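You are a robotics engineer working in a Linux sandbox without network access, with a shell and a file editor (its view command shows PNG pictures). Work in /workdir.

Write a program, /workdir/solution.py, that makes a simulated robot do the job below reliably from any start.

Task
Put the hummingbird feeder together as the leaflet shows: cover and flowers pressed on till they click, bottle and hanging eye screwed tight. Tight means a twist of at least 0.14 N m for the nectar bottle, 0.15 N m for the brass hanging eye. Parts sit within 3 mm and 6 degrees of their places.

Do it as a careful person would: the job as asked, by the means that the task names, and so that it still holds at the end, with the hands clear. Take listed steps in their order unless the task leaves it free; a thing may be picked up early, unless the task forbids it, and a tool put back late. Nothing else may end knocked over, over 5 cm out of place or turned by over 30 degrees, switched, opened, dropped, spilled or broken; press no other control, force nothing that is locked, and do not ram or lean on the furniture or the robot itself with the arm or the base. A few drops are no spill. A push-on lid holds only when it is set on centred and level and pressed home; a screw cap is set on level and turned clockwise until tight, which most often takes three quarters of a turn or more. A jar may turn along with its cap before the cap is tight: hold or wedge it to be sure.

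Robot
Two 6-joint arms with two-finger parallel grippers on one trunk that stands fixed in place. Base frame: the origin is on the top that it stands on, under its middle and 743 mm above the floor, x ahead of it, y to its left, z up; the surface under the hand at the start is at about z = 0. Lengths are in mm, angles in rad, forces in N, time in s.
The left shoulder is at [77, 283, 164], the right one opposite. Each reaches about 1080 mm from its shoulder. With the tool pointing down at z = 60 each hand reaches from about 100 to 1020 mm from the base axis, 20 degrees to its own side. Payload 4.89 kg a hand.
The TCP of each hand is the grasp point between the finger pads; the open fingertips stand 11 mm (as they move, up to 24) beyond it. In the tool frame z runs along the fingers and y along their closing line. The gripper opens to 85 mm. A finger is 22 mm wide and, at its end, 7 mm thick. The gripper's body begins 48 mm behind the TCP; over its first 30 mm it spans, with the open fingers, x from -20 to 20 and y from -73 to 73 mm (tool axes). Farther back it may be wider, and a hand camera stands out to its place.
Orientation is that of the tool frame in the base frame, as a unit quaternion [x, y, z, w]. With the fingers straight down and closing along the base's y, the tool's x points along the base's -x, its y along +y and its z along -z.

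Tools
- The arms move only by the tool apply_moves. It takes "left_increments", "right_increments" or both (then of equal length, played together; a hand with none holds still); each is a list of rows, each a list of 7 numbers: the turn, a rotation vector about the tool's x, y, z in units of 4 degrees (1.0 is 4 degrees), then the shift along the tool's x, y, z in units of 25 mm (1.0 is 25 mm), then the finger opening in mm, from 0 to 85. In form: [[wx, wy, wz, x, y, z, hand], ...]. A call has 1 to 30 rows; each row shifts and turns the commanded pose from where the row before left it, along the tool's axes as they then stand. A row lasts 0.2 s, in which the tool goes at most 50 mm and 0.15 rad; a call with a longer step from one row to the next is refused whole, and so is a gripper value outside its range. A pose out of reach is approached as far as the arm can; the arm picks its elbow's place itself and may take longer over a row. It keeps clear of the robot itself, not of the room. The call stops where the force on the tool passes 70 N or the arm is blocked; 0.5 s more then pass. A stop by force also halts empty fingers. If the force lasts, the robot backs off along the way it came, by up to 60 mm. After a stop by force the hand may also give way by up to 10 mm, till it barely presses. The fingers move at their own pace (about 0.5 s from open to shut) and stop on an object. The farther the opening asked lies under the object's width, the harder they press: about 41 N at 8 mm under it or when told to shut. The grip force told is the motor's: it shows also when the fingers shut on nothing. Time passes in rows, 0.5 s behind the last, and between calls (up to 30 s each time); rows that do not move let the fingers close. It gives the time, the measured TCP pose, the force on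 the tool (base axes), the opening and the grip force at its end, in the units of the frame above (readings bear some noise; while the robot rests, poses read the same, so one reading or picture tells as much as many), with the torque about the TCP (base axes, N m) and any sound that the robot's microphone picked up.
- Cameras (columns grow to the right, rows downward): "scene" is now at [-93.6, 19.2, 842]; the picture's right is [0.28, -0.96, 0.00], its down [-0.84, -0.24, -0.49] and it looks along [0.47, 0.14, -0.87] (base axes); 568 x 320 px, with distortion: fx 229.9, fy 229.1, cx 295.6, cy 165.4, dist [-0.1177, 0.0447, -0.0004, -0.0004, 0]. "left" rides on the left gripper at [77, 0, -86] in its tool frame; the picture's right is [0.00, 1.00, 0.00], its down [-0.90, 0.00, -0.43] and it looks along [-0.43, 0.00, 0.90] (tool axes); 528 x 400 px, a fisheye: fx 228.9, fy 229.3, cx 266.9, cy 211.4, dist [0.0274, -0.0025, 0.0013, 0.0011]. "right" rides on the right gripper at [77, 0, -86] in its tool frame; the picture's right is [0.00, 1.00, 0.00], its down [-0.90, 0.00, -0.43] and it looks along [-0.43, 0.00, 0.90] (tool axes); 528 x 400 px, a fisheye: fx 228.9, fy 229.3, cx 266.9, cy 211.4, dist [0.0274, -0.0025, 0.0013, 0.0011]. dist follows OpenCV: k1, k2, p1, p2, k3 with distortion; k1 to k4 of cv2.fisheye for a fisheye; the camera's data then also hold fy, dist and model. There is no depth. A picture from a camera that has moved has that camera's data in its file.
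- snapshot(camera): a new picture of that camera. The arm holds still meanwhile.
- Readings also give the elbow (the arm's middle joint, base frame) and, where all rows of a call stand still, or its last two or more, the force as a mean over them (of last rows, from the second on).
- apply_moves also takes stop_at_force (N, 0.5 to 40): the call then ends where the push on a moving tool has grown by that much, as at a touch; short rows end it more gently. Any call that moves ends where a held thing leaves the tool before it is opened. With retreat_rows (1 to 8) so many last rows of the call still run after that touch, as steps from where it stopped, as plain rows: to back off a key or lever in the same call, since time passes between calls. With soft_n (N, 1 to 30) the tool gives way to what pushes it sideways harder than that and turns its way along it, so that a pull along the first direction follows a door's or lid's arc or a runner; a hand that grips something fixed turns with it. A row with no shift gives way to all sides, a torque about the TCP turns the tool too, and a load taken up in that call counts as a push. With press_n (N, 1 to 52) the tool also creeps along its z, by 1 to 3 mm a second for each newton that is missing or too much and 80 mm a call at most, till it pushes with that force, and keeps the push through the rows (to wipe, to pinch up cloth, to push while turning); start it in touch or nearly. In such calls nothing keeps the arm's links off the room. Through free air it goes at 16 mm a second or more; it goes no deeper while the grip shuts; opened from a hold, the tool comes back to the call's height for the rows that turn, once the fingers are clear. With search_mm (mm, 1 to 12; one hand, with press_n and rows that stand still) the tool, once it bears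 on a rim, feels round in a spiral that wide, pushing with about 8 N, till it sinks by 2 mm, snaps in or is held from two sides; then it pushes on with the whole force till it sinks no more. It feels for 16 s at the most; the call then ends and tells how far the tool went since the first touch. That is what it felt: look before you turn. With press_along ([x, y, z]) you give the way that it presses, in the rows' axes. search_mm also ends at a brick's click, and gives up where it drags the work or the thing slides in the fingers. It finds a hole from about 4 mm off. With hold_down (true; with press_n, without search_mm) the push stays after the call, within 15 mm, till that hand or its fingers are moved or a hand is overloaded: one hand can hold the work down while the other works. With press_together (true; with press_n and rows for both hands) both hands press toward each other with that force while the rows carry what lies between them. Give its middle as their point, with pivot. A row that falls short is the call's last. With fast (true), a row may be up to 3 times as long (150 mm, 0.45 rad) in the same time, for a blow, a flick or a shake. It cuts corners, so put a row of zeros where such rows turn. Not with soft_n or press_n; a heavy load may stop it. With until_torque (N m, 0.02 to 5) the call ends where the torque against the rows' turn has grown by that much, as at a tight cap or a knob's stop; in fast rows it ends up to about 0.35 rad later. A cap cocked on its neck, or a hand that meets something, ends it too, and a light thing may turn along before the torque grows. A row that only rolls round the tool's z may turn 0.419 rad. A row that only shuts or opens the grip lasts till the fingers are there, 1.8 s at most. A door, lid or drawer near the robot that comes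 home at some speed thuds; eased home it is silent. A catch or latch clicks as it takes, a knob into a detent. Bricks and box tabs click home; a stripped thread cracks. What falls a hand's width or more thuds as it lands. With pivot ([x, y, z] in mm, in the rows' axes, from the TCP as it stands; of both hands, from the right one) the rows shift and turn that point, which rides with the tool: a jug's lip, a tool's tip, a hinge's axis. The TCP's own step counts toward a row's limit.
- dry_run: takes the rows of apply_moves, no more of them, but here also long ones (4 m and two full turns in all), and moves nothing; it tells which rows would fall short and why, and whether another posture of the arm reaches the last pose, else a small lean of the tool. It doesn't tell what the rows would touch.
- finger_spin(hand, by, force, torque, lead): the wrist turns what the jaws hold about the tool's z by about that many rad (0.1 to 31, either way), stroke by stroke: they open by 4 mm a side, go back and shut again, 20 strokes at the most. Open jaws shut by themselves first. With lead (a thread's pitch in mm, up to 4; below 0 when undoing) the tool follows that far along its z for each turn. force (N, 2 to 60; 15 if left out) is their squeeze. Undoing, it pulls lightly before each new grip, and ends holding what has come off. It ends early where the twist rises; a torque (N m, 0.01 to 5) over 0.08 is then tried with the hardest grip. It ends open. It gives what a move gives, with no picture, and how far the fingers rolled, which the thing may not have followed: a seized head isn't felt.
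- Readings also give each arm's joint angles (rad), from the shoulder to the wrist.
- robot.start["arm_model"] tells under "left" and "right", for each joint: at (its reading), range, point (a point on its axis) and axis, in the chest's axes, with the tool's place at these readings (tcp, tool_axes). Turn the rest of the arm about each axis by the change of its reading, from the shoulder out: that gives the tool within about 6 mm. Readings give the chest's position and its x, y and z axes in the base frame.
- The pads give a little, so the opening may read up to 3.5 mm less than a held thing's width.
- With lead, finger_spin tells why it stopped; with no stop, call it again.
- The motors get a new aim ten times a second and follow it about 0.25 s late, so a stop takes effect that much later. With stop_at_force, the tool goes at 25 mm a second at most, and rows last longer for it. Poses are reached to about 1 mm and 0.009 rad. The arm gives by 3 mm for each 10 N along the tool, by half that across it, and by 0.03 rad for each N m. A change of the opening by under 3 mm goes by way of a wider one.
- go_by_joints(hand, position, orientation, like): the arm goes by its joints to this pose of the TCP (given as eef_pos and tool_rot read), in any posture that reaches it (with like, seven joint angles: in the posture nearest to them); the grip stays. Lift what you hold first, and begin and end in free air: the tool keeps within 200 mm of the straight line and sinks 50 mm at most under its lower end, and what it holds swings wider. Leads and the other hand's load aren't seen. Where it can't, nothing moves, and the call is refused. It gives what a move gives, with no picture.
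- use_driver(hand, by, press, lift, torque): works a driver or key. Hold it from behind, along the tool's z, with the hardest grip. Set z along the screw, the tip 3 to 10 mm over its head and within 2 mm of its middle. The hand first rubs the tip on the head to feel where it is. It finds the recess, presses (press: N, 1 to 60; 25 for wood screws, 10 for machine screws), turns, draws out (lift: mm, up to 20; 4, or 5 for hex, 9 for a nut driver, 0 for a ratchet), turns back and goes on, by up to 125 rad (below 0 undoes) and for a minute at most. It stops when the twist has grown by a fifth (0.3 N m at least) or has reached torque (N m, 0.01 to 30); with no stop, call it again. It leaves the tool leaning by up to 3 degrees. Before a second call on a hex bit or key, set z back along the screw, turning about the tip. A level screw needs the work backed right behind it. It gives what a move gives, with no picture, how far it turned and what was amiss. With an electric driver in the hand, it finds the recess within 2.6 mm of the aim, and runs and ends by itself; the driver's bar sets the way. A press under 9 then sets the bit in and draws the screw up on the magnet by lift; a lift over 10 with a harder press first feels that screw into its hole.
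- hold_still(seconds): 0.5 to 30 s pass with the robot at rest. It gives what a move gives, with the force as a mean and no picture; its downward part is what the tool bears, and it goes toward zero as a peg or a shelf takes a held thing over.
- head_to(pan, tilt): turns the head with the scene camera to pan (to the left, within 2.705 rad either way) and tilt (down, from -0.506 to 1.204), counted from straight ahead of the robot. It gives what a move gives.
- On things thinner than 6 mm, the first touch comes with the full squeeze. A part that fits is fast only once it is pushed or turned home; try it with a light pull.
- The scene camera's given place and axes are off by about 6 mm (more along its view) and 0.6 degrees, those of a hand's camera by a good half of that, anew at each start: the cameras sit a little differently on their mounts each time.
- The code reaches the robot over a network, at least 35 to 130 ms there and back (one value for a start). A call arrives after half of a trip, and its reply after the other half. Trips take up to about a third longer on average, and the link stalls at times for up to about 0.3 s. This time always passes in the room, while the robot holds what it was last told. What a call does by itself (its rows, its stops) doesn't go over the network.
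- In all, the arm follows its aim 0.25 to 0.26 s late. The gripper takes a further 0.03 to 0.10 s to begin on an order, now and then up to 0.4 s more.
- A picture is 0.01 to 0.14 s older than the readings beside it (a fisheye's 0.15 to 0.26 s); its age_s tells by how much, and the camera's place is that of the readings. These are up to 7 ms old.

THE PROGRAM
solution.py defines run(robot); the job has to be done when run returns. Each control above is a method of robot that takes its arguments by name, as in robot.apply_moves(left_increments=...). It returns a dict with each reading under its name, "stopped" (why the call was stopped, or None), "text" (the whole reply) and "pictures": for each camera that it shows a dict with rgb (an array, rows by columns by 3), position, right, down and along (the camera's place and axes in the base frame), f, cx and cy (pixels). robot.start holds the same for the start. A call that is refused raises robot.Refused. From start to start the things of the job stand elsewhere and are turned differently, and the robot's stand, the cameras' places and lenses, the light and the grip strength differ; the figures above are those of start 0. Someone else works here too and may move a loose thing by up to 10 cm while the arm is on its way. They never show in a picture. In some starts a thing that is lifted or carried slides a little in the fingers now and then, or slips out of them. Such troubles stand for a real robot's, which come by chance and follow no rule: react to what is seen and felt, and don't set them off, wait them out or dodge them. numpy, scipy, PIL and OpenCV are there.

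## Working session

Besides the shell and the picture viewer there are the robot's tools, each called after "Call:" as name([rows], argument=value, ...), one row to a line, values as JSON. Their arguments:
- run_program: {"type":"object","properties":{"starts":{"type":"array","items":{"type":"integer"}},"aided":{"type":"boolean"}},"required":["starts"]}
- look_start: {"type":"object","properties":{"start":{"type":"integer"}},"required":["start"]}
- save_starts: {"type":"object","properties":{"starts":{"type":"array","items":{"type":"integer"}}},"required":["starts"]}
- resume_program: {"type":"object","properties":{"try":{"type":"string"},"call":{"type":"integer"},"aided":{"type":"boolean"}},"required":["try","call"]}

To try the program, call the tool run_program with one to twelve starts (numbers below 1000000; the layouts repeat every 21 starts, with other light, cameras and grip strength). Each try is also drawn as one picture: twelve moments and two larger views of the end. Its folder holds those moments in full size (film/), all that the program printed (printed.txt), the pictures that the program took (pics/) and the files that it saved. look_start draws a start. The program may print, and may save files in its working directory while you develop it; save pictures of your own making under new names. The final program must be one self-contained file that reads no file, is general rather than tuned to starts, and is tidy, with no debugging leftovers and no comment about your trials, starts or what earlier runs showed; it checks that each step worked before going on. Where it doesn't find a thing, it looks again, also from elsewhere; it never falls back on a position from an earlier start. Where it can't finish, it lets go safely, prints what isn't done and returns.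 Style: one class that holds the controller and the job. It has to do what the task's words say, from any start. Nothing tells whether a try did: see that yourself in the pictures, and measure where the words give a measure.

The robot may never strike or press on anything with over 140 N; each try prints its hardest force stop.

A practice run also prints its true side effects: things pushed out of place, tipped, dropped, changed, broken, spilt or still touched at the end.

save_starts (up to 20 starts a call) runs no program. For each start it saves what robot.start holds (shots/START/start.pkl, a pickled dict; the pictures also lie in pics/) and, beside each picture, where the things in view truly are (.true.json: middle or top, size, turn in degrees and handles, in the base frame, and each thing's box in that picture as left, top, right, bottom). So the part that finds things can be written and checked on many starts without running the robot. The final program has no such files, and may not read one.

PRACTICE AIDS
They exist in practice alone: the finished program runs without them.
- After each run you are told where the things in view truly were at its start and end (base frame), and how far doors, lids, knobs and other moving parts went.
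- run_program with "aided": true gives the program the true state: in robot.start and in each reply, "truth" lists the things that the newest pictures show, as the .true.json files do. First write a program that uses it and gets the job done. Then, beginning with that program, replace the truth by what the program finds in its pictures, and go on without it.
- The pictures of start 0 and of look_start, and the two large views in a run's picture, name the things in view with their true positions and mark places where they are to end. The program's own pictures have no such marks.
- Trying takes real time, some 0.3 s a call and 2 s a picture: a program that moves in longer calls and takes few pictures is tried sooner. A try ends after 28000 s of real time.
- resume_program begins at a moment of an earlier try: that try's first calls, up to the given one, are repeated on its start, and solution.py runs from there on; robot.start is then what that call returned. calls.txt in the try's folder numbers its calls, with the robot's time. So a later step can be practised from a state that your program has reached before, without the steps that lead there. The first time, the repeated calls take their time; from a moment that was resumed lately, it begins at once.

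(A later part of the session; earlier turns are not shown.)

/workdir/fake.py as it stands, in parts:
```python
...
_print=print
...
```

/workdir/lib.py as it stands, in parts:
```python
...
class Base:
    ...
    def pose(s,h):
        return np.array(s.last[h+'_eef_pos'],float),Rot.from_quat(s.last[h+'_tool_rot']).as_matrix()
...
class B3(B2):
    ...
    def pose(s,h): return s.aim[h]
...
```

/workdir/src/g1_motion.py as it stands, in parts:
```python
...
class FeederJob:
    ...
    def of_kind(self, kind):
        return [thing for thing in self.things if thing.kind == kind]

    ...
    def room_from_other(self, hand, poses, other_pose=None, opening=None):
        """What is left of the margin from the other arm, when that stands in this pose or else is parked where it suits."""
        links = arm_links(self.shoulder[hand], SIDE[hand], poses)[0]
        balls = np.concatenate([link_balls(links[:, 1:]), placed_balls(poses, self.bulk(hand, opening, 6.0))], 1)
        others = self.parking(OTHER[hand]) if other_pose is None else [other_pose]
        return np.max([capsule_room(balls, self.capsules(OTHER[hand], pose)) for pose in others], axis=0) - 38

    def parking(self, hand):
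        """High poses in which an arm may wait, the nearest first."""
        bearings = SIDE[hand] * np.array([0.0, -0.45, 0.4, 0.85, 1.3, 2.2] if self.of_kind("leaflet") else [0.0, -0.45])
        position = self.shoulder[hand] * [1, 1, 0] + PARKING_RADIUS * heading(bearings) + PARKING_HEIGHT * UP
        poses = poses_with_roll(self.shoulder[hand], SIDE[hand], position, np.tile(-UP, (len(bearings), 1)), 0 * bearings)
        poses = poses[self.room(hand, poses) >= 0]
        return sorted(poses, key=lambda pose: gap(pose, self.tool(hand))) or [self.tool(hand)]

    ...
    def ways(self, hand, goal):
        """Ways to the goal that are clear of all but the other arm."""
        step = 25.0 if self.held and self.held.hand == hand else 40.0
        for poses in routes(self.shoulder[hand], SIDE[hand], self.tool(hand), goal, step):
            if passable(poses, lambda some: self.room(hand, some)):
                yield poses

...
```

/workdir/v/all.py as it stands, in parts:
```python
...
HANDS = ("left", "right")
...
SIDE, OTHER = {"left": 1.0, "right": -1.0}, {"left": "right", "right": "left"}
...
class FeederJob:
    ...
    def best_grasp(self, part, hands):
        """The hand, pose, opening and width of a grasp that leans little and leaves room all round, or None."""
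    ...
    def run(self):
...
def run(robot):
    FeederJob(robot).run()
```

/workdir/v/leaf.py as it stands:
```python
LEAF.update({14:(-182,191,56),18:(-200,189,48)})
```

```bash
cd /workdir && cat src/g4_job.py; cat x2.py; cat sm.sh sm2.sh
```

```text
    # ------------------------------------------------------------ putting parts on

    def seats(self, kind):
        """Poses in which a part of this kind is home on the feeder as it now stands."""
        base, places, spins = self.feeder[:2][-1].pose, [np.zeros(3)], YAWS[::6] if kind == "cover" else YAWS
        if kind == "flower":
            filled = [thing.pose[:3, 3] for thing in self.feeder if thing.kind == "flower"]
            places = [hole for hole in HOLES if all(np.linalg.norm(apply(base, hole) - flower) > 25 for flower in filled)]
        elif kind in ("roof", "cup", "eye"):
            places = [apply(inverse(base) @ thing.pose, 192 * UP) for thing in self.feeder if thing.kind == "bottle"] or places
        return np.array([frame([*apply(base, place)[:2], FITS[kind][3]], turn(UP * (yaw_of(base) + spin)))
                         for place in places for spin in spins])

    def over_seat(self, part):
        return min(gap(seat, part.pose) for seat in self.seats(part.kind)) < 8

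    def bring(self, part):
        """Carries the held part to the feeder, measures both, and holds the part over its seat. Gives that seat."""
        hand, (rim, _, _, home) = part.hand, FITS[part.kind]
        aside = 45 + radius_of(part.kind)
        for number in range(4):
            tools = self.seats(part.kind) @ inverse(part.in_hand)
            clear = self.feeder_top() + 22 - home
            rise = max(clear + ROD_SLIDE * (part.kind == "bottle"), self.feeder_top() + 0.9 * aside - tools[0, 2, 3])
            lookouts = shifted(tools, (rise + 50 * number) * UP) @ frame([-aside, 0, 0])
            room = np.minimum(self.workable(hand, tools, 0.5, part.width + 8), self.workable(hand, lookouts))
            roll = 2.6 if part.kind in PITCH else self.roll(hand) / 2
            cost = abs(self.roll(hand, tools) - roll) - 0.5 * np.minimum(room, 6)
            for k in [k for k in np.argsort(cost) if room[k] >= 0][:4]:
                if self.travel(hand, lookouts[k], [tools[k]]):
                    break
            else:
                raise RuntimeError(f"no way to the feeder with the {NAMES[part.kind]}")
            view = self.look(hand)
            if not self.fit_held(view) or np.pi - tilt_of(part.in_hand) > (0.12 if part.kind in PITCH else 0.5):
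                raise RuntimeError(f"the {NAMES[part.kind]} has turned in the fingers")
            if self.fit_feeder([view]):
                seat = self.seats(part.kind)[k]
                tool = seat @ inverse(part.in_hand)
                if gap(tool, tools[k]) < 30 and difference(tool, tools[k])[1] < 0.35:
                    self.move(hand, shifted(tool, clear * UP), 15.0)
                    self.carried()
                    return seat
        raise RuntimeError("the feeder is not to be seen")

    def hold_at(self, pose):
        """Brings the held part's foot over the place of this pose."""
        part = self.held
        for _ in range(3):
            error = (pose - self.carried())[:3, 3]
            if np.linalg.norm(error * [1, 1, 0.3]) < 0.45 * FITS[part.kind][2]:
                return
            self.move(part.hand, pose @ inverse(part.in_hand), 6.0, stop_at_force=4.0)

    def tap(self, part, aim, depth):
        """Lowers the held part from this pose until it touches, by this depth at most. Gives its pose then."""
        self.hold_at(aim)
        force = 4.0 if part.kind in SNAPS else 2.5
        return self.lower(shifted(self.carried(), (aim[2, 3] - depth - part.pose[2, 3]) * UP), force, 0.8)

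    def feel_in(self, part, seat):
        """Taps the held part on the likeliest spots round its seat. Tells whether it sank in, and else lifts it clear."""
        rim, sink, capture, home = FITS[part.kind]
        spots = np.stack(np.meshgrid(*[np.arange(-4, 4.1, 0.25)] * 2), -1).reshape(-1, 2)
        belief = (1 + (spots ** 2).sum(1) / 2.5) ** -3
        catches = np.exp(-(np.linalg.norm(spots[:, None] - spots, axis=-1) / capture) ** 4)
        start = rim + 5
        if part.kind == "eye":
            rim = self.tap(part, shifted(seat, [4, 0, start - home]), 10)[2, 3]
            start = rim + 2.5
        for _ in range(12):
            if part.pose[2, 3] < start:
                self.lift(start - part.pose[2, 3])
            pose = self.tap(part, shifted(seat, [*spots[np.argmax(catches @ belief)], start - home]), start - rim + sink + 2.5)
            apart = np.linalg.norm(spots - (pose - seat)[:2, 3], axis=1) / capture
            if pose[2, 3] < rim - 0.6 * sink:
                part.axis = seat[:2, 3] + np.average(spots, 0, belief / (1 + (apart / 1.4) ** 6))
                return True
            if pose[2, 3] > rim + 8:
                break
            belief *= 1 - 0.85 * np.exp(-apart ** 4)
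            rim = max(rim, pose[2, 3] - 0.3)
            start = rim + 2.5
        self.lift(max(self.feeder_top() - part.pose[2, 3], 0) + 22)
        return False

    def lined_up(self, part):
        """Whether the cover's holes lie midway between the perch's spokes. Lifts it clear if it has rolled in the fingers."""
        if part.kind != "cover" or self.clicked(part):
            return True
        trial = SimpleNamespace(kind=part.kind, pose=self.carried())
        spin_into_place([self.look(part.hand)], [trial])
        if abs(wrap(yaw_of(trial.pose) - yaw_of(self.feeder[0].pose), np.pi / 2)) < 0.045 + 0.03 * part.tries:
            return True
        part.tries += 1
        self.lift(30)
        return False

    def clicked(self, part):
        return part.kind in SNAPS and "snap" in self.sounds[part.heard:]

    def sprung(self):
        """Whether a snap joint was heard to spring open and not to take again."""
        pops = self.sounds.count("pop")
        return pops > 0 and self.sounds.count("snap") - pops < sum(thing.kind in SNAPS for thing in self.feeder)

    def press(self, part):
        """Lowers the held part to its seat. Pushes harder each time until it clicks, if it is to click."""
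        home = FITS[part.kind][3]
        for force in (4.0, 5.5, 7.0, 9.0) if part.kind in SNAPS else (2.5,):
            if self.carried()[2, 3] > home + 8:
                self.lower(shifted(part.pose, (home + 5 - part.pose[2, 3]) * UP), 2.5, 2.0)
            self.lower(shifted(part.pose, (home - 6 - part.pose[2, 3]) * UP), force, 0.5)
            if not (self.reading["stopped"] or self.clicked(part)):
                part.seated = False
                raise RuntimeError(f"the {NAMES[part.kind]} did not come to rest on the feeder")
            if part.kind not in SNAPS or self.clicked(part) and part.pose[2, 3] < home + 2.5:
                return
            self.lift(1.0)

    def twist(self, part, angle, **options):
        """Turns the held part clockwise about the thread's axis, as far as one call can."""
        pose = self.carried()
        angles = yaw_of(pose) - np.linspace(0, angle, int(angle / 0.135) + 2)[1:31]
        poses = [frame([*part.axis, pose[2, 3]], turn(UP * each)) @ inverse(part.in_hand) for each in angles]
        self.play(part.hand, poses, **options)
        self.carried()

    def bear_down(self, part, push, angle=0.0):
        """Pushes on the held part, yielding sideways, and turns it a little by the wrist alone. Gives the torque."""
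        rows = [[0, 0, float(np.degrees(angle) / 8), 0, 0, 0, 0]] * (2 if angle else 3)
        self.call("apply_moves", **{part.hand + "_increments": rows}, press_n=push, soft_n=1.0)
        self.carried()
        return self.reading[part.hand + "_ft_torque"][2]

    def wind_back(self, part, firmly):
        """Lets go of a part that is being screwed on, turns the wrist back and takes hold again.

        The eye's ring can also be turned between fingers that stay a little apart, which does not rock the feeder.
        """
        hand, (height, depth, width) = part.hand, TWIST_GRIPS[part.kind]
        if part.grip[2] == height and not part.slack:
            self.bear_down(part, 4.0)
        back = np.pi * (self.roll(hand) < -0.7) + part.slack * firmly if part.kind == "eye" else max(2.75 - self.roll(hand), 0)
        axes, count = turn(UP * (yaw_of(self.tool(hand)) + np.pi + back)), int(back / 0.35) + 1
        part.level = np.clip(self.carried()[2, 3] - 0.5 * bool(part.slack), FITS[part.kind][3], part.level)
        part.grip, part.opening, part.slack = height * UP, 42.0, 0.0 if firmly else 0.26
        part.in_hand = inverse(frame((height - depth + fingertip(width)) * UP, fingers_down(0)))
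        self.release(part)
        self.fingers(hand, 76)
        self.call("apply_moves", **{hand + "_increments": [[0, 0, -np.degrees(back) / 4 / count, 0, 0, 0, 76]] * count})
        if not (any(self.fit_feeder([self.look(hand)]) for _ in range(2)) and self.over_seat(part)):
            raise RuntimeError(f"the feeder has shifted under the {NAMES[part.kind]}")
        part.axis = self.seats(part.kind)[0, :2, 3]
        self.settle(hand, frame([*part.axis, part.level], axes) @ inverse(part.in_hand), 0.7 if firmly else 1.2)
        if firmly:
            self.shut(hand, width)
        else:
            self.fingers(hand, width + 12, width + 6)
        part.width = self.width(hand) if firmly else width

    def screw(self, part):
        """Turns the held part, stroke by stroke until it resists and then in short steps. Tells whether it got tight.

        A push from above keeps the dish from turning along. The turning ends at once if a snap joint springs open.
        """
        hand, torques, turned = part.hand, [], 0.0
        self.square(part)
        part.level, part.slack = self.carried()[2, 3], 0.0
        while turned < 2 * np.pi * (2 + 6 / PITCH[part.kind]) and len(torques) < 30 and self.sounds.count("pop") == self.mended:
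            before = self.roll(hand)
            if before < -2.5 or torques and part.slack or part.grip[2] != TWIST_GRIPS[part.kind][0]:
                self.wind_back(part, bool(torques) or part.kind != "eye")
            elif torques:
                torques.append(self.bear_down(part, 4.0 + 0.15 * max(len(torques) - 12, 0), 0.06))
            else:
                options = dict(until_torque=0.06) if part.slack else dict(until_torque=0.08, press_n=2.5)
                self.twist(part, before + 2.75, **options)
                torques = [0.0] * bool(self.reading["stopped"] or part.slack and turned > 8 * np.pi)
            turned += max(before - self.roll(hand), 0.06)
            torque = sum(sorted(torques[-6:])[-3:]) / 3
            if torque > TIGHT:
                print(f"The {NAMES[part.kind]} holds against {torque:.2f} N m.")
                return True
            if len(torques) > 4 and np.mean(torques[-4:]) < 0.05:
                torques = []
        return False

    def poke(self, hand, spots):
        """Presses lightly with the shut fingers on one of these spots of the feeder, reaching in from the side."""
        bearings = np.arctan2(*(self.feeder[0].pose[:3, 3] - spots).T[1::-1])
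        poses = [fingertip_over(spot, bearing + aside, lean) for spot, bearing in zip(spots, bearings)
                 for lean in (0.6, 0.8, 0.95) for aside in (0.0, -0.4, 0.4)]
        pose = self.reach_over(hand, np.array(poses))
        if pose is not None:
            for force in (4.0, 7.0):
                if self.sprung():
                    self.move(hand, shifted(pose, -15 * UP), 0.6, stop_at_force=force)
                    self.move(hand, shifted(self.tool(hand), 4 * UP))
            self.back_off(hand)

    def snap_back(self, hand):
        """Presses on the cover, and then on each flower, until a joint that has sprung open clicks again."""
        self.calibrate(hand)
        self.view_feeder(hand, 40, 200 + self.feeder_top() / 3, 0.8, 0.0)
        between = apply(self.feeder[1].pose, HOLES @ turn(UP * np.pi / 4))
        for spots in [between] + [apply(thing.pose, [15.5 * UP]) for thing in self.feeder if thing.kind == "flower"]:
            if self.sprung():
                self.poke(hand, spots)
        self.fingers(hand, 42)

    def mend(self, anyway=False):
        """Presses home again what has sprung open since the last time."""
        for hand in ("right", "left"):
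            if self.sprung() and (anyway or self.sounds.count("pop") > self.mended):
                print("A snap joint has sprung open. Pressing it home again.")
                self.attempt(2, self.snap_back, hand)
        self.mended = self.sounds.count("pop")

    def inspect(self, part):
        """Looks at a part that was put on and measures how high it sits. Tells whether it is on the feeder."""
        home, left_at = FITS[part.kind][3], part.pose[2, 3]
        nearest = min(self.seats(part.kind), key=lambda seat: gap(seat, part.pose))
        part.pose = frame(nearest[:3, 3], turn(UP * yaw_of(part.pose)))
        self.feeder.append(part)
        for roll in (self.roll(part.hand) / 2, 2.0, -2.0):
            views = self.view_feeder(part.hand, middle_of(part.kind, part.pose)[2], 170 + extent(part.kind)[1], 0.8, roll)
            trials = []
            for above in {0, 3, max(round(left_at - home), 0)}:
                trial = SimpleNamespace(kind=part.kind, pose=shifted(part.pose, above * UP))
                agreement = fit_edges(views, [([trial], frame(trial.pose[:3, 3]), [0.2, 0.2, 3, 0, 0, 0])], self.others(part))
                trials.append((agreement * (self.shows(trial, views[0]) > 0.2), trial.pose[2, 3]))
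            if max(trials)[0] > 0.3:
                part.pose[2, 3] = max(trials)[1]
                return True
        self.feeder.remove(part)
        part.pose = frame(part.pose[:3, 3] * [1, 1, 0])
        return False

    def grip_again(self, part):
        """Takes hold of a part that is on the feeder but not yet home."""
        choice = self.best_grasp(part, [part.hand])
        if choice:
            self.fingers(part.hand, choice[2])
        if not (choice and self.travel(part.hand, choice[1] @ frame(-HOVER * UP)) and self.fit_feeder([self.look(part.hand)])):
            raise RuntimeError(f"no way back to the {NAMES[part.kind]}")
        self.grip(part, *(self.best_grasp(part, [part.hand]) or choice))
        self.feeder.remove(part)
        part.axis = part.pose[:2, 3]

    def mount(self, kind):
        """Puts one part on the feeder, makes it fast, and checks by ear and by sight that it is home."""
        self.mend()
        part, fresh = self.feeder[-1], self.feeder[-1].fast
        if fresh:
            part = self.fetch(kind)
            part.heard = len(self.sounds)
            part.seated = any(self.feel_in(part, self.bring(part)) and self.lined_up(part) for _ in range(3))
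            if not part.seated:
                raise RuntimeError(f"the {NAMES[kind]} does not go in")
        else:
            self.grip_again(part)
        if kind in PITCH:
            taken = self.screw(part)
        else:
            self.press(part)
            taken = kind not in SNAPS or self.clicked(part)
        leeway = 2.0 if not self.clicked(part) else 5.0 if part.pose[2, 3] < FITS[kind][3] + 2.5 else 3.0
        part.opening = part.width + 8 if kind == "flower" else part.opening
        self.let_go()
        if not self.inspect(part):
            raise RuntimeError(f"the {NAMES[kind]} did not stay on")
        part.fast = (taken or kind in SNAPS and not fresh) and part.pose[2, 3] < FITS[kind][3] + leeway
        if not part.fast:
            raise RuntimeError(f"the {NAMES[kind]} is not home yet")
        if not taken:
            print(f"The {NAMES[kind]} looks home, but was not heard to click.")
        part.pose[2, 3] = FITS[kind][3]

    def free_hand(self, anywhere):
        """Sets down what is held, on a free spot or else right where it is. A part that is in its seat stays there."""
        if self.held and not self.held.seated:
            if not anywhere:
                over_feeder = gap(self.carried(), self.feeder[0].pose) < 60
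                self.lift(max(self.feeder_top() + 20 - self.held.pose[2, 3], 0) * over_feeder)
                return self.put_down()
            self.lower(shifted(self.held.pose, -(self.held.pose[2, 3] + 20) * UP), 3.0, 4.0)
        part, self.held, self.dropped = self.held or self.dropped, None, None
        if part:
            self.release(part)
            self.back_off(part.hand)
            if not ((part.seated or self.over_seat(part)) and self.inspect(part)):
                part.pose = frame(part.pose[:3, 3] * [1, 1, 0])

    def recover(self):
        """Leaves the hands empty and free after a step that went wrong."""
        for number in range(5):
            try:
                return self.free_hand(anywhere=number > 2)
            except self.troubles as trouble:
                print(f"While setting a part down: {trouble}")

    def attempt(self, times, step, *arguments):
        """Tries a step until it works. Tells whether it did."""
        for _ in range(times):
            try:
                step(*arguments)
                return True
            except self.troubles as trouble:
                print(f"Trying again: {trouble}")
                self.recover()
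        return False

    def assemble(self):
        if not self.attempt(2, self.survey):
            raise RuntimeError("no part is on, as the table could not be looked over")
        for number, kind in enumerate(ORDER):
            for later in ORDER[number + 1:] if kind == "bottle" else ():
                self.attempt(3, self.set_out, later)
            if not self.attempt(8, self.mount, kind):
                raise RuntimeError("still to go on: " + ", ".join(NAMES[kind] for kind in ORDER[number:]))
        self.mend(anyway=True)
        if self.sprung():
            raise RuntimeError("all parts are on, but a snap joint has sprung open")

    def run(self):
        try:
            self.assemble()
            print("The feeder is put together.")
        except self.troubles as trouble:
            print(f"Not done: {trouble}")
        for hand in HANDS:
            self.attempt(2, self.park, hand)


def run(robot):
    FeederJob(robot).run()


import pickle,time,traceback
np.set_printoptions(precision=1,suppress=True,linewidth=200)
SAVE=True;CAP=2000;MAXTROUBLE=10
def f1(v): return '('+' '.join(f'{x:.1f}' for x in np.ravel(v))+')'
class Stop(Exception):pass
LOG=open('log.txt','w');_print=print;TROUBLE=[]
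def print(*a):
    _print(*a);_print(*a,file=LOG,flush=True);TROUBLE.append(a)
    if len(TROUBLE)>MAXTROUBLE:raise Stop()
class Dev(FeederJob):
    n=0;truth=[];calls=0;t0=time.time()
    def log(self,*a): _print(f"{self.reading['t']:.0f}s r{time.time()-self.t0:.0f} c{self.calls} p{self.n}",*a,file=LOG,flush=True)
    def call(self,control,**kw):
        self.calls+=1
        if self.reading['t']>CAP or time.time()-self.t0>3600:raise Stop()
        super().call(control,**kw)
        h=re.findall(r"heard: (.*)", self.reading["text"])
        if h:self.log('HEARD',h)
        for l in self.reading['text'].split('\n'):
            if re.search('leant|short|slid|touch|brush',l) and 'as much as' not in l:self.log('NOTE',l[:160])
        if self.reading['stopped'] and 'as much as' not in self.reading['stopped'] and 'until_torque' not in kw:self.log('STOP',self.reading['stopped'][:150])
    def look(self,c):
        self.calls+=1
        r=self.robot.snapshot(camera=c);self.n+=1;self.truth=r.get('truth') or []
        v=self.view_of(c,r['pictures'][c]);v['n']=self.n
        if SAVE:pickle.dump({'pic':r['pictures'][c],'last':{k:v for k,v in self.reading.items() if k!='pictures'},'truth':self.truth,'corr':self.correction[c],'hand':c,'corrs':dict(self.correction),'cal':set(self.calibrated),
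          'things':[(t.kind,t.pose,t in self.feeder,t is self.held) for t in self.things],'in_hand':self.held.in_hand if self.held else None},open(f'{self.n:03d}.pkl','wb'))
        return v
    def err(self,t):
        T=[x for x in self.truth if x['name'].endswith(t.kind)]
        if not T:return ''
        m=t.pose[:3,3] if t.kind=='leaflet' else middle_of(t.kind,t.pose);x=min(T,key=lambda x:np.linalg.norm(m-x['centre']))
        return f"err{f1(m-x['centre'])} t{x['tilt']}"+(f" dyaw{np.degrees(wrap(yaw_of(t.pose)-np.radians(x['yaw']),np.pi/2)):.0f}" if t.kind in('cover','dish','eye') else '')
    def survey(self):
        super().survey();self.log('SURVEY',self.missing(),' '.join(f"{t.kind[:3]}({t.pose[0,3]:.0f},{t.pose[1,3]:.0f}"+(f" y{np.degrees(yaw_of(t.pose)):.0f})" if t.kind=='leaflet' else ')') for t in self.things))
    def recognise(self,part,views,reach=150.):
        b=part.pose;r=super().recognise(part,views,reach)
        self.log(' rec',part.kind,len(views),r,f1(part.pose[:3,3]),f'tilt{np.degrees(tilt_of(part.pose)):.0f} moved{gap(b,part.pose):.1f}',self.err(part));return r
    def fit_feeder(self,views):
        b=self.feeder[0].pose;r=super().fit_feeder(views)
        self.log(' feeder',r,f1(self.feeder[0].pose[:2,3]),f'moved{gap(b,self.feeder[0].pose):.1f}',self.err(self.feeder[:2][-1]),*[f'rod{f1(apply(t.pose,192*UP)[:2])}' for t in self.feeder if t.kind=='bottle']);return r
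    def in_reach(self,hand,poses):
        if not len(poses):return True
        poses=poses[::-1][::len(poses)//30+1][::-1]
        self.calls+=1;r=self.robot.dry_run(**self.rows(hand,self.tool(hand),poses))['text']
        if 'fall short' in r:self.log('DRY',r[:250])
        return 'fall short' not in r
    def calibrate(self,hand):
        if hand not in self.calibrated:
            super().calibrate(hand);C=self.correction[hand];self.log('CAL',hand,f1(C[:3,3]),f1(np.degrees(turn_vector(C[:3,:3]))*10),self.err(self.feeder[0]))
    def grip(self,part,hand,grasp,opening,width):
        self.grips=getattr(self,'grips',0)+1
        if self.grips>30:raise Stop()
        super().grip(part,hand,grasp,opening,width)
        self.log('GRIP',part.kind,hand,f'w{self.width(hand)} lean{np.degrees(np.pi-tilt_of(grasp)):.0f} roll{self.roll(hand):.1f}',f1(apply(part.in_hand,part.grip)))
    def fit_held(self,view):
        p=self.held;b=p.in_hand;r=super().fit_held(view)
        self.log(' held',p.kind,'shift',f1(apply(p.in_hand,p.grip)-apply(b,p.grip)),'deg',f1(np.degrees(turn_vector(p.in_hand[:3,:3]@b[:3,:3].T))),self.err(p));return r
    def lower(self,pose,force,step):
        r=super().lower(pose,force,step);h=self.held.hand
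        self.log('  low',f'f{force}',f1(r[:3,3]),'stop' if self.reading['stopped'] else '',f1(self.reading[h+'_wrist_force']));return r
    def feel_in(self,part,seat):
        self.log('FEEL',part.kind,f1(seat[:3,3]));return super().feel_in(part,seat)
    def twist(self,part,angle,**kw):
        super().twist(part,angle,**kw);r=self.reading[part.hand+'_ft_torque'][2]
        self.log('  tw',f'{angle:.2f} roll{self.roll(part.hand):.2f} T{r:.2f}',f1(part.pose[:3,3]),f1(self.reading[part.hand+'_wrist_force']),'stop' if self.reading['stopped'] else '')
    def bear_down(self,part,push,angle=0.):
        r=super().bear_down(part,push,angle)
        self.log("  tw",f"{angle:.2f} roll{self.roll(part.hand):.2f} T{r:.2f}",f1(part.pose[:3,3]),f1(self.reading[part.hand+'_wrist_force']));return r
    def drag(self,part):
        b=part.pose;super().drag(part);self.log('NOTE drag',part.kind,f1(b[:3,3]),f1(part.pose[:3,3]))
    def wind_back(self,part,firmly):
        super().wind_back(part,firmly);self.log('  wb',f'w{part.width} roll{self.roll(part.hand):.2f}',f1(self.carried()[:3,3]),f1(self.reading[part.hand+'_wrist_force']),f"T{self.reading[part.hand+'_ft_torque'][2]:.2f}")
    def poke(self,hand,spots):
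        super().poke(hand,spots);self.log('NOTE poke',hand,len(spots),self.sprung())
    def put_down(self):
        p=self.held;super().put_down();self.log('PUT',p.kind,f1(p.pose[:3,3]),f'tilt{np.degrees(tilt_of(p.pose)):.0f}')
    def inspect(self,part):
        r=super().inspect(part);self.log('INSPECT',part.kind,r,f'{part.pose[2,3]-FITS[part.kind][3]:.1f}',self.err(part),[(x['name'].split()[-1],x['yaw']) for x in self.truth if x['name'].split()[-1] in('dish','cover')]);return r
def run(robot):
    try:Dev(robot).run()
    except Stop:_print('capped')
    except Exception:_print(traceback.format_exc()[-1500:])
#!/bin/bash
# sm.sh NNN: compact summary of the dev logs of a run_program call
for d in /workdir/runs/$1*; do echo "== $d"; python3 - $d <<'P'
import sys,re
out=[];taps=0;T=[]
for l in open(sys.argv[1]+'/log.txt'):
    l=l.rstrip();m=re.match(r'(\d+)s r\d+ c\d+ p(\d+) +(.*)',l)
    if not m:out.append('  !! '+l);continue
    t,p,s=m.groups();w=s.split()
    if w[0]=='low':taps+=1
    elif w[0]=='tw' and w[1]=='0.06':T.append(w[3][2:]+'/'+re.findall(r'([-\d.]+)\)',s)[-1])
    elif w[0]=='GRIP':out.append(f'{t}s p{p} {w[1]} {w[2][0]} {w[3]} {w[4]}');taps=0
    elif w[0]=='held':out[-1]+=' held'+re.sub(r'held \w+ shift ','',s).replace(' deg ','')
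    elif w[0]=='PUT':out[-1]+=' '+s
    elif w[0]=='HEARD':out[-1]+=' '+w[1]
    elif w[0]=='INSPECT':out[-1]+=f' lows{taps} {" ".join(T)} -> {w[2]} {w[3]} @{t}';T=[]
    elif w[0] in('NOTE','STOP','DRY'):out.append(f'  {t}s p{p} '+s[:130])
    elif w[0]=='SURVEY':out.append(f'{t}s p{p} '+s[:s.index(']')+1])
    elif w[0]=='CAL':out.append(f'{t}s p{p} '+s)
    elif w[0] in('rec','feeder'):
        mv=float(re.search(r'moved([\d.]+)',s).group(1));e=re.search(r'err\((.*?)\)',s)
        if mv>15 or 'False' in s or (e and max(abs(float(x)) for x in e.group(1).split()[:2])>3.5):out.append(f'  {t}s p{p} '+s[:110])
print('\n'.join(out))
P
done
#!/bin/bash
# sm2.sh NNN: only what is unusual
./sm.sh $1 | python3 -c "
import sys,re
for l in sys.stdin:
    l=l.rstrip()
    if re.match(r'\d+s p\d+ (SURVEY \[\]|CAL)',l) or re.match(r'  \d+s p\d+ feeder True .*moved\d\.',l) or 'put together' in l:continue
    m=re.match(r'\d+s p\d+ (flower|cover|roof|cup) .* lows(\d+) +-> True (\S+)',l)
    if m and int(m.group(2))<7 and abs(float(m.group(3)))<2 and 'pop' not in l:continue
    l=re.sub(r' held\(([^)]*)\)\(([^)]*)\) err\(([^)]*)\)',lambda m:m.group(0) if max(abs(float(x)) for g in m.groups() for x in g.split())>2.5 else '',l)
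    print(re.sub(r'/[-\d.]+','',l)[:260] if l[0]!='=' else l[17:])
"
```

```bash
cd /workdir && cat src/d_arm.py src/a_head.py
```

```text
# ---------------------------------------------------------------- arms

SIDE, OTHER = {"left": 1.0, "right": -1.0}, {"left": "right", "right": "left"}
UPPER_ARM, FOREARM, WRIST_OFFSET, WRIST_LINK, TOOL_LENGTH = 425.0, 392.0, 134.0, 100.0, 242.0
ROLL_LIMIT, PARKING_RADIUS, PARKING_HEIGHT, HOVER, SQUEEZE = 2.95, 490.0, 540.0, 75.0, 22.0
BASE_RADIUS, SHOULDER_SWEEP = 100.0, 215.0  # the room that an arm's base and its swinging shoulder housing take up
CAMERA = frame([77.0, 0.0, -86.2], np.array([[0, 1, 0], [-0.9026, 0, -0.4305], [-0.4305, 0, 0.9026]]).T)
CAMERA_SLANT = 0.445
YAWS = np.arange(24) * np.pi / 12
# Where each hand's camera looks over the table from: x, y and the way it faces.
LOOKOUTS = {"right": [(20, -170, 1.9), (130, -150, 2.0), (430, -200, 0.2), (420, 60, 0.3), (260, 140, 1.0)],
            "left": [(420, 230, -0.2), (420, 560, 0.0)]}
MAST = np.array([[0, 0, -20, 0, 0, 20, 48], [-95, 0, 100, 60, 0, 100, 30], [0, 0, 100, -160, 0, 840, 20]], float)


def fingertip(opening):
    """How far the fingertips stand beyond the TCP at this opening."""
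    return float(np.sqrt(57.5 ** 2 - (opening / 2 - 5.7) ** 2) - 33.0)


def fingertip_over(spot, yaw, lean):
    """Tool pose with the lowest edge of the shut fingertips 9 mm over a spot."""
    axes = fingers_down(yaw, lean)
    return frame(spot + 9 * UP - axes @ [11 * np.sign(lean), 0, fingertip(0)], axes)


def hand_balls(opening):
    """The gripper and its camera as balls (x, y, z, radius) in the tool frame."""
    tip, half = fingertip(opening), opening / 2
    balls = [(0, 0, -68, 22), (0, 0, -100, 40), (80, 0, -97, 20), (55, 0, -112, 15), (-45, 0, -100, 21)]
    for side in (-1, 1):
        balls += [(x, side * (half + 3.5), tip - z, 3.5) for x in (-7.5, 0, 7.5) for z in (3.5, 10)]
        balls += [(x, side * (half + 5), tip - z, 5.5) for x in (-5.5, 5.5) for z in (18, 28)]
        balls += [(0, side * (half + 13), tip - 42, 14), (0, side * (half + 16), tip - 58, 17),
                  (0, side * (38 + half / 3), -68, 22), (0, side * 30, -75, 24)]
    return np.array(balls, float)


def arm_plane(shoulder, side, position, tool_z):
    """Forward and inward directions of the arm's plane and the direction of the last wrist link."""
    reach = position - TOOL_LENGTH * tool_z - shoulder
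    radius = np.maximum(np.hypot(reach[..., 0], reach[..., 1]), WRIST_OFFSET + 1e-3)
    azimuth = np.arctan2(reach[..., 1], reach[..., 0]) + side * np.arcsin(WRIST_OFFSET / radius)
    forward, inward = heading(azimuth), heading(azimuth - side * np.pi / 2)
    return forward, inward, side * np.cross(inward, tool_z)


def roll_of(shoulder, side, poses):
    """Angle of the last joint, counted anticlockwise from above when the fingers point down."""
    tool_x, tool_z = poses[..., :3, 0], poses[..., :3, 2]
    link = unit(arm_plane(shoulder, side, poses[..., :3, 3], tool_z)[2])
    return np.arctan2((np.cross(link, tool_x) * tool_z).sum(-1), -(link * tool_x).sum(-1))


def poses_with_roll(shoulder, side, position, tool_z, roll):
    link = unit(arm_plane(shoulder, side, position, tool_z)[2])
    tool_x = np.cross(tool_z, link) * np.sin(roll)[:, None] - link * np.cos(roll)[:, None]
    poses = np.tile(np.eye(4), (len(roll), 1, 1))
    poses[:, :3] = np.stack([tool_x, np.cross(tool_z, tool_x), tool_z, position], -1)
    return poses


def arm_links(shoulder, side, poses):
    """Elbow-up solution for each pose: the links as capsules (end, end, radius), and if it exists."""
    position, tool_z = poses[:, :3, 3], poses[:, :3, 2]
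    forward, inward, link = arm_plane(shoulder, side, position, tool_z)
    wrist3 = position - TOOL_LENGTH * tool_z
    wrist2 = wrist3 - WRIST_LINK * unit(link)
    wrist1 = wrist2 - (WRIST_OFFSET - 7) * inward
    out, up = ((wrist1 - shoulder) * forward).sum(-1), wrist1[:, 2] - shoulder[2]
    bend = np.arccos(np.clip((out ** 2 + up ** 2 - UPPER_ARM ** 2 - FOREARM ** 2) / (2 * UPPER_ARM * FOREARM), -1, 1))
    pitch = np.arctan2(out, up) - np.arctan2(FOREARM * np.sin(bend), UPPER_ARM + FOREARM * np.cos(bend))
    elbow = shoulder + UPPER_ARM * (np.sin(pitch)[:, None] * forward + np.cos(pitch)[:, None] * UP)
    wrist_angle = pitch + bend + np.arctan2(link[:, 2], (link * forward).sum(-1))
    exists = ((np.linalg.norm((wrist3 - shoulder)[:, :2], axis=1) > WRIST_OFFSET + 25) & (bend > 0.35) & (bend < 2.8)
              & (pitch > -1.3) & (wrist_angle > -0.9) & (wrist_angle < 4.4) & (forward[:, 0] > -0.97)
              & (np.linalg.norm(link, axis=1) > 0.4) & (abs(roll_of(shoulder, side, poses)) < ROLL_LIMIT))
    top = np.broadcast_to(shoulder, position.shape)
    links = [(top - 150 * UP, top + 10 * UP, 68), (top, top + 150 * inward, 64),
             (top + 138 * inward, elbow + 138 * inward, 52), (elbow + 150 * inward, elbow, 62),
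             (elbow + 7 * inward, wrist1, 46), (wrist1 - 15 * inward, wrist2, 44),
             (wrist2 - 20 * unit(link), wrist3, 44), (wrist3 - 10 * tool_z, position - 120 * tool_z, 42)]
    return np.stack([np.column_stack([a, b, np.full(len(a), r)]) for a, b, r in links], 1), exists


def link_balls(links):
    steps = np.linspace(0, 1, 8)[:, None]
    centres = links[..., None, :3] * (1 - steps) + links[..., None, 3:6] * steps
    radii = np.broadcast_to(links[..., None, 6:], centres.shape[:-1] + (1,))
    return np.concatenate([centres, radii], -1).reshape(links.shape[:-2] + (-1, 4))


def placed_balls(poses, balls):
    centres = np.einsum("nij,kj->nki", poses[:, :3, :3], balls[:, :3]) + poses[:, None, :3, 3]
    return np.concatenate([centres, np.broadcast_to(balls[:, 3:], centres.shape[:2] + (1,))], -1)


def capsule_room(balls, capsules):
    """Least room between the balls (n, k, 4) and the capsules ((n,) m, 7), for each n."""
    start, span = capsules[..., None, :, :3], capsules[..., None, :, 3:6] - capsules[..., None, :, :3]
    offset = balls[:, :, None, :3] - start
    along = np.clip((offset * span).sum(-1) / ((span * span).sum(-1) + 1e-9), 0, 1)
    room = np.linalg.norm(offset - along[..., None] * span, axis=-1) - capsules[..., None, :, 6] - balls[:, :, 3:]
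    return room.min((1, 2))


def straight(start, end, step=20.0, swing=0.12):
    """Poses along the straight way between two frames, the first left out."""
    shift, rotation = end[:3, 3] - start[:3, 3], turn_vector(end[:3, :3] @ start[:3, :3].T)
    count = int(max(np.linalg.norm(shift) / step, np.linalg.norm(rotation) / swing)) + 1
    return np.array([frame(start[:3, 3] + shift * part, turn(rotation * part) @ start[:3, :3])
                     for part in np.arange(1, count + 1) / count])


def swept(shoulder, side, corners, step):
    """Poses along legs that are even in radius, bearing, height, roll and lean, eased at each corner."""
    def poses_at(rows):
        position = shoulder * [1, 1, 0] + rows[:, :1] * heading(rows[:, 1]) + rows[:, 2:3] * UP
        return poses_with_roll(shoulder, side, position, unit(rows[:, 4:]), rows[:, 3])

    legs = [corners[:1]]
    for a, b in zip(corners[:-1], corners[1:]):
        trial = poses_at(np.linspace(a, b, 9))
        shifts = np.linalg.norm(np.diff(trial[:, :3, 3], axis=0), axis=1)
        swings = Rotation.from_matrix(trial[1:, :3, :3] @ trial[:-1, :3, :3].transpose(0, 2, 1)).magnitude()
        length = 8 * max(shifts.max() / step, swings.max() / 0.125)
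        if length > 0.01:
            pace = np.array([0.3, 0.6] + [1.0] * int(max(np.ceil(length - 1.8), 0)) + [0.6, 0.3, 0.0])
            legs.append(a + np.cumsum(pace)[:, None] / pace.sum() * (b - a))
    return poses_at(np.vstack(legs))


def routes(shoulder, side, start, goal, step):
    """Ways between two poses, the shortest first: direct, over a height, drawn in or out, and by corners picked at random."""
    ends = []
    for pose in (start, goal):
        reach = pose[:3, 3] - shoulder
        ends.append([np.hypot(*reach[:2]), np.arctan2(reach[1], reach[0]), pose[2, 3], roll_of(shoulder, side, pose),
                     *pose[:3, 2]])
    a, b = np.array(ends)
    yield swept(shoulder, side, np.array([a, b]), step)
    top = max(a[2], b[2])
    for radius, height in itertools.product((None, a[0], b[0], 300, 480, 600), top + np.array([0, 40, 90, 160, 260, 360])):
        corners = np.array([a, a, a, b, b, b])
        corners[1:5, 2] = height
        if radius:
            corners[2:4, 0] = radius
        yield swept(shoulder, side, corners, step)
    random = np.random.default_rng(0)
    for _ in range(160):
        corners = np.array([a, a, a, b, b, b])
        corners[1:5, :4] += random.normal(size=(4, 4)) * np.outer([1, 2, 2, 1], [25, 0.08, 15, 0.3]) + [0, 0, 25, 0]
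        corners[2:4, 0] = random.uniform(220, 600)
        corners[2:4, 2] = random.uniform(min(a[2], b[2]), top + 300)
        yield swept(shoulder, side, corners, step)


def passable(poses, room_at):
    """Whether a way is clear, or at least no tighter than its ends are. Tries a few of its poses first."""
    for some in (np.concatenate([poses[:-1:5], poses[-1:]]), poses):
        room = room_at(some)
        from_ends = np.linalg.norm(some[:, None, :3, 3] - some[[0, -1], :3, 3], axis=-1)
        if (room < np.minimum(room[[0, -1]] - 1.5 + 0.1 * from_ends, 0).min(1)).any():
            return False
    return True


def view_poses(target, distance, slant):
    """Tool poses all round a point, with the hand's camera aimed at it, slant from straight down."""
    all_axes = [fingers_down(yaw, slant - CAMERA_SLANT) for yaw in YAWS]
    return np.array([frame(target - axes @ (distance * CAMERA[:3, 2] + CAMERA[:3, 3]), axes) for axes in all_axes])
"""Puts the hummingbird feeder together: cover, four flowers, bottle, roof, ant moat, hanging eye.

Parts are found by colour in the scene and hand pictures and then measured by fitting their
outlines. Lengths are in mm, angles in rad, forces in N, torques in N m. A frame is a 4 x 4 matrix.
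"""
import contextlib
import functools
import itertools
import re
from types import SimpleNamespace

import cv2
import numpy as np
from scipy.spatial.transform import Rotation

UP = np.array([0.0, 0.0, 1.0])
HANDS = ("left", "right")


# ---------------------------------------------------------------- frames

def unit(v):
    v = np.asarray(v, float)
    return v / (np.linalg.norm(v, axis=-1, keepdims=True) + 1e-12)


def turn(vector):
    return Rotation.from_rotvec(vector).as_matrix()


def turn_vector(matrix):
    return Rotation.from_matrix(matrix).as_rotvec()


def wrap(angle, period=2 * np.pi):
    return (angle + period / 2) % period - period / 2


def heading(angle):
    return np.stack([np.cos(angle), np.sin(angle), np.zeros_like(angle)], -1)


def frame(position=(0, 0, 0), axes=None):
    out = np.eye(4)
    out[:3, 3] = position
    if axes is not None:
        out[:3, :3] = axes
    return out


def inverse(pose):
    return frame(-pose[:3, :3].T @ pose[:3, 3], pose[:3, :3].T)


def apply(pose, points):
    return np.asarray(points, float) @ pose[:3, :3].T + pose[:3, 3]


def shifted(poses, by):
    return frame(by) @ poses


def tilt_of(pose):
    return float(np.arccos(np.clip(pose[2, 2], -1, 1)))


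def yaw_of(pose):
    return float(np.arctan2(pose[1, 0], pose[0, 0]))


def gap(a, b):
    """Distance on the table between two frames."""
    return float(np.linalg.norm(a[:2, 3] - b[:2, 3]))


def difference(a, b):
    """Distance and angle between two frames."""
    return np.linalg.norm(a[:3, 3] - b[:3, 3]), np.linalg.norm(turn_vector(a[:3, :3].T @ b[:3, :3]))


def fingers_down(yaw, lean=0.0):
    """Tool axes: the camera looks towards yaw and the fingers lean that way from straight down."""
    return turn(UP * yaw) @ turn([0, -lean, 0]) @ np.diag([-1.0, 1.0, -1.0])
```

```bash
cd /workdir && export OMP_NUM_THREADS=1 && cat dev.py | head -30 && cat > t70.py <<'E'
__name__='x'
exec(open('/workdir/fake.py').read())
class F(Fake):
    def play(self,h,poses,**o):
        if len(poses)>8:
            r=self.room_from_other(h,np.array(poses),self.T[OTHER[h]])
            if r.min()<-12:
                _print('PLAY',h,len(poses),'from',self.T[h][:3,3].round(),'to',poses[-1][:3,3].round(),'other',self.T[OTHER[h]][:3,3].round(),'r',r.round()[::max(len(r)//14,1)],[f.name for f in traceback.extract_stack()[-7:-1]])
        return super().play(h,poses,**o)
for s in map(int,sys.argv[1:]):
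    J=F(s);t0=time.time()
    try:J.run()
    except TimeoutError:J.out.append('TIMEOUT')
    _print(s,f't{J.t:.0f} cpu{time.time()-t0:.0f}',' '.join(J.out),flush=True)
E
(python3 t70.py 3 4 7 8 > a.txt 2>&1 &  python3 t70.py 9 11 20 81 > b.txt 2>&1; wait); cat a.txt b.txt | cut -c1-600
```

```text
import pickle,json,glob,os,sys,time
open('/workdir/v/all.py','w').write(''.join(open(f).read() for f in sorted(glob.glob('/workdir/src/*.py'))));exec(compile(open('/workdir/v/all.py').read(),'/workdir/v/all.py','exec'))
np.set_printoptions(precision=2,suppress=True,linewidth=170)
HEIGHT=dict(dish=30,cover=27,flower=21,bottle=192,roof=35,cup=28,eye=45,block=20,leaflet=265)
def truth_things(ts):
    out=[]
    for t in ts:
        k=t['name'].split()[-1]
        c=np.array(t['centre'],float)
        z=c[2]-HEIGHT[k]/2
        out.append(dict(kind=k,pose=frame([c[0],c[1],0 if abs(z)<.8 else z],turn(UP*np.radians(t['yaw']))),tilt=t['tilt'],centre=c))
    return out
JOB=FeederJob(SimpleNamespace(Refused=KeyError,start=pickle.load(open('/workdir/shots/0/start.pkl','rb'))))
def view_from(pic,last,hand,corr=np.eye(4)):
    JOB.reading=last;JOB.correction[hand]=corr;return JOB.view_of(hand,pic)
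def draw(v,things,im=None,sc=1):
    im=cv2.resize(bgr(v),None,fx=sc,fy=sc,interpolation=cv2.INTER_CUBIC) if im is None else im
    for k,p in things:
        if k=='leaflet':P=wire(np.array([[-210,-96,0],[210,-96,0],[210,44,265],[-210,44,265],[-210,-96,0.]]),10)[0]
        elif k=='block':P=solids(k)[0][1]
        else:
            P=edges_of(k,apply(inverse(p),v['pose'][:3,3]))[0];P=P[~hidden(apply(p,P),v['pose'][:3,3],[SimpleNamespace(kind=k,pose=p)])]
        for q in (project(v,apply(p,P))+.5)*sc-.5:
            if abs(q).max()<1e4:cv2.circle(im,tuple(np.round(q).astype(int)),0 if sc<3 else 1,(255,255,0),-1)
    return im
def load(f,corr=np.eye(4)):
    d=pickle.load(open(f,'rb'));p=d['pic']
    hand=min(HANDS,key=lambda h:np.linalg.norm(np.subtract(d['last'][h+'_eef_pos'],p['position']))) if len(p['dist'])==4 else 'scene'
    v=view_from(p,d['last'],hand,corr);v['truth']=truth_things(d['truth'] or []);v['file']=f
    return v
PLAY left 15 from [511. 611. 540.] to [191. 892. 540.] other [119. 169. 121.] r [-14.  -8.   2.  12.  23.  34.  46.  57.  67.  77.  84.  91.  94.  95.  95.] ['fetch', 'pick_up', 'hover', 'travel', 'wait_at', 'follow']
3 t614 cpu10 !l-14 coR flR flR flR flR boR roL cuR eyR
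PLAY right 9 from [ 511. -611.  540.] to [ 383. -788.  540.] other [  85. -181.   83.] r [-15.  -8.   3.  14.  25.  37.  44.  47.  47.] ['fetch', 'pick_up', 'hover', 'travel', 'wait_at', 'follow']
4 t802 cpu18 coR flR11 flR43 >(117,166) flR2 >(138,226) flR32 h0 >(190,214) flR !r-15 flL flL11 roR11 h-0 >(181,248) boR roR cuR eyR
PLAY left 20 from [383. 788. 540.] to [-228.  816.  540.] other [100. 260.  94.] r [-22. -17. -10.  -4.   2.   5.   8.  10.  10.  10.  10.  10.  10.  10.  10.  10.  10.  10.  10.  10.] ['set_out', 'pick_up', 'hover', 'travel', 'wait_at', 'follow']
7 t734 cpu21 coR flR flL32 h3 >(437,4) flR flR25 h0 >(497,25) flR flR !l-22 cuR11 h-0 >(93,192) boR roL cuR eyL
PLAY left 15 from [511. 611. 540.] to [191. 892. 540.] other [104. 188.  94.] r [-25. -19.  -8.   3.  14.  25.  37.  48.  57.  65.  72.  77.  80.  81.  81.] ['fetch', 'pick_up', 'hover', 'travel', 'wait_at', 'follow']
8 t626 cpu11 coR flR flR flR flL boR roL !l-25 cuR eyR
PLAY left 15 from [191. 892. 540.] to [-228.  816.  540.] other [174. 292.  94.] r [-21. -17. -10.  -4.   1.   4.   7.   9.   9.   9.   9.   9.   9.   9.   9.] ['fetch', 'pick_up', 'hover', 'travel', 'wait_at', 'follow']
9 t649 cpu11 coR flR flR flR flL25 h0 >(481,-7) flR boR roL !l-21 cuR eyR
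PLAY left 15 from [511. 611. 540.] to [191. 892. 540.] other [103. 192.  99.] r [-29. -23. -12.  -1.  10.  21.  33.  43.  53.  61.  67.  72.  74.  75.  75.] ['fetch', 'pick_up', 'hover', 'travel', 'wait_at', 'follow']
11 t653 cpu12 coR flR flR flR flR cuR23 h0 >(232,270) boR roL cuR !l-29 eyR
PLAY left 15 from [511. 611. 540.] to [191. 892. 540.] other [113. 197. 121.] r [-38. -32. -22. -11.   0.  12.  23.  33.  43.  51.  58.  64.  67.  68.  68.] ['fetch', 'pick_up', 'hover', 'travel', 'wait_at', 'follow']
20 t623 cpu10 !l-38 coR flR flR flR flR boR roL cuR eyR
81 t233 cpu6 coR ~fl(322,279) flR ~fl(370,315) flR flR flR ~bo(596,274) [the feeder is not to be seen] [the feeder is not to be seen] ~bo(638,278) [the feeder is not to be seen] [the feeder is not to be seen] ~bo(643,363) [the feeder is not to be seen] ~bo(621,415) [the feeder is not to be seen] ~bo(640,458) [the feeder is not to be seen] ~bo(696,380) [the feeder is not to be seen] [Not done: still to go on: nectar bottle, rain roof, ant moat cup, hanging eye]
```

```bash
cd /workdir && export OMP_NUM_THREADS=1 && cat > t71.py <<'E'
__name__='x'
exec(open('/workdir/fake.py').read())
class F(Fake):
    n=0
    def travel(self,hand,goal,then=(),make_way=True):
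        r=super().travel(hand,goal,then,make_way)
        if not r and self.n<6:
            self.n+=1
            o=OTHER[hand]
            _print('TRAVEL fail',hand,self.T[hand][:3,3].round(),'->',goal[:3,3].round(),'other',self.T[o][:3,3].round(),make_way,'anyway',next(self.ways(hand,goal),None) is not None,
              [(p[:3,3].round(),round(self.room_from_other(hand,goal[None],p)[0]),round(self.room_from_other(o,p[None],self.T[hand])[0])) for p in self.parking(o)])
        return r
    def find(self,part):
        c=self.best_grasp(part,HANDS);_print('FIND',part.kind,part.pose[:3,3].round(),c and c[0],self.feeder[0].pose[:3,3].round(),[t.pose[:3,3].round() for t in self.of_kind('leaflet')])
        return super().find(part)
    def look_at(self,hand,target,*a):
        r=super().look_at(hand,target,*a)
        if not r and self.n<10:self.n+=1;_print('LOOK fail',hand,target.round(),a)
        return r
for s in map(int,sys.argv[1:]):
    J=F(s);t0=time.time()
    try:J.run()
    except TimeoutError:J.out.append('TIMEOUT')
    _print(s,f't{J.t:.0f} cpu{time.time()-t0:.0f}',' '.join(J.out),flush=True)
E
python3 t71.py 81 | cut -c1-700
```

```text
FIND cover [  95. -106.    0.] right [239.  29.   0.] [array([-200.,  189.,    0.])]
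FIND flower [400.  65.   0.] right [239.  29.   0.] [array([-200.,  189.,    0.])]
FIND flower [273. 235.   0.] right [239.  29.   0.] [array([-200.,  189.,    0.])]
FIND flower [503. 103.   0.] right [239.  29.   0.] [array([-200.,  189.,    0.])]
FIND flower [370. 315.   0.] right [239.  29.   0.] [array([-200.,  189.,    0.])]
FIND bottle [596. 274.   0.] left [239.  29.   0.] [array([-200.,  189.,    0.])]
LOOK fail left [239.  29.  25.] (np.float64(219.8), 0.45, 2.4000000000000004)
LOOK fail left [239.  29.  25.] (np.float64(339.8), 0.45, -2.383185307179586)
LOOK fail left [239.  29.  25.] (np.float64(219.8), 0.45, 0.9000000000000004)
LOOK fail left [239.  29.  25.] (np.float64(419.8), 0.45, -0.8831853071795859)
FIND bottle [596. 274.   0.] left [239.  29.   0.] [array([-200.,  189.,    0.])]
LOOK fail left [239.  29.  25.] (np.float64(219.8), 0.45, 2.4000000000000004)
LOOK fail left [239.  29.  25.] (np.float64(339.8), 0.45, -2.383185307179586)
LOOK fail left [239.  29.  25.] (np.float64(219.8), 0.45, 0.9000000000000004)
LOOK fail left [239.  29.  25.] (np.float64(419.8), 0.45, -0.8831853071795859)
FIND bottle [638. 278.   0.] left [239.  29.   0.] [array([-200.,  189.,    0.])]
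LOOK fail left [239.  29.  25.] (np.float64(219.8), 0.45, 2.4000000000000004)
LOOK fail left [239.  29.  25.] (np.float64(339.8), 0.45, -2.383185307179586)
FIND bottle [638. 278.   0.] left [239.  29.   0.] [array([-200.,  189.,    0.])]
FIND bottle [643. 363.   0.] left [239.  29.   0.] [array([-200.,  189.,    0.])]
FIND bottle [621. 415.   0.] left [239.  29.   0.] [array([-200.,  189.,    0.])]
FIND bottle [640. 458.   0.] left [239.  29.   0.] [array([-200.,  189.,    0.])]
FIND bottle [696. 380.   0.] left [239.  29.   0.] [array([-200.,  189.,    0.])]
81 t233 cpu8 coR ~fl(322,279) flR ~fl(370,315) flR flR flR ~bo(596,274) [the feeder is not to be seen] [the feeder is not to be seen] ~bo(638,278) [the feeder is not to be seen] [the feeder is not to be seen] ~bo(643,363) [the feeder is not to be seen] ~bo(621,415) [the feeder is not to be seen] ~bo(640,458) [the feeder is not to be seen] ~bo(696,380) [the feeder is not to be seen] [Not done: still to go on: nectar bottle, rain roof, ant moat cup, hanging eye]
```

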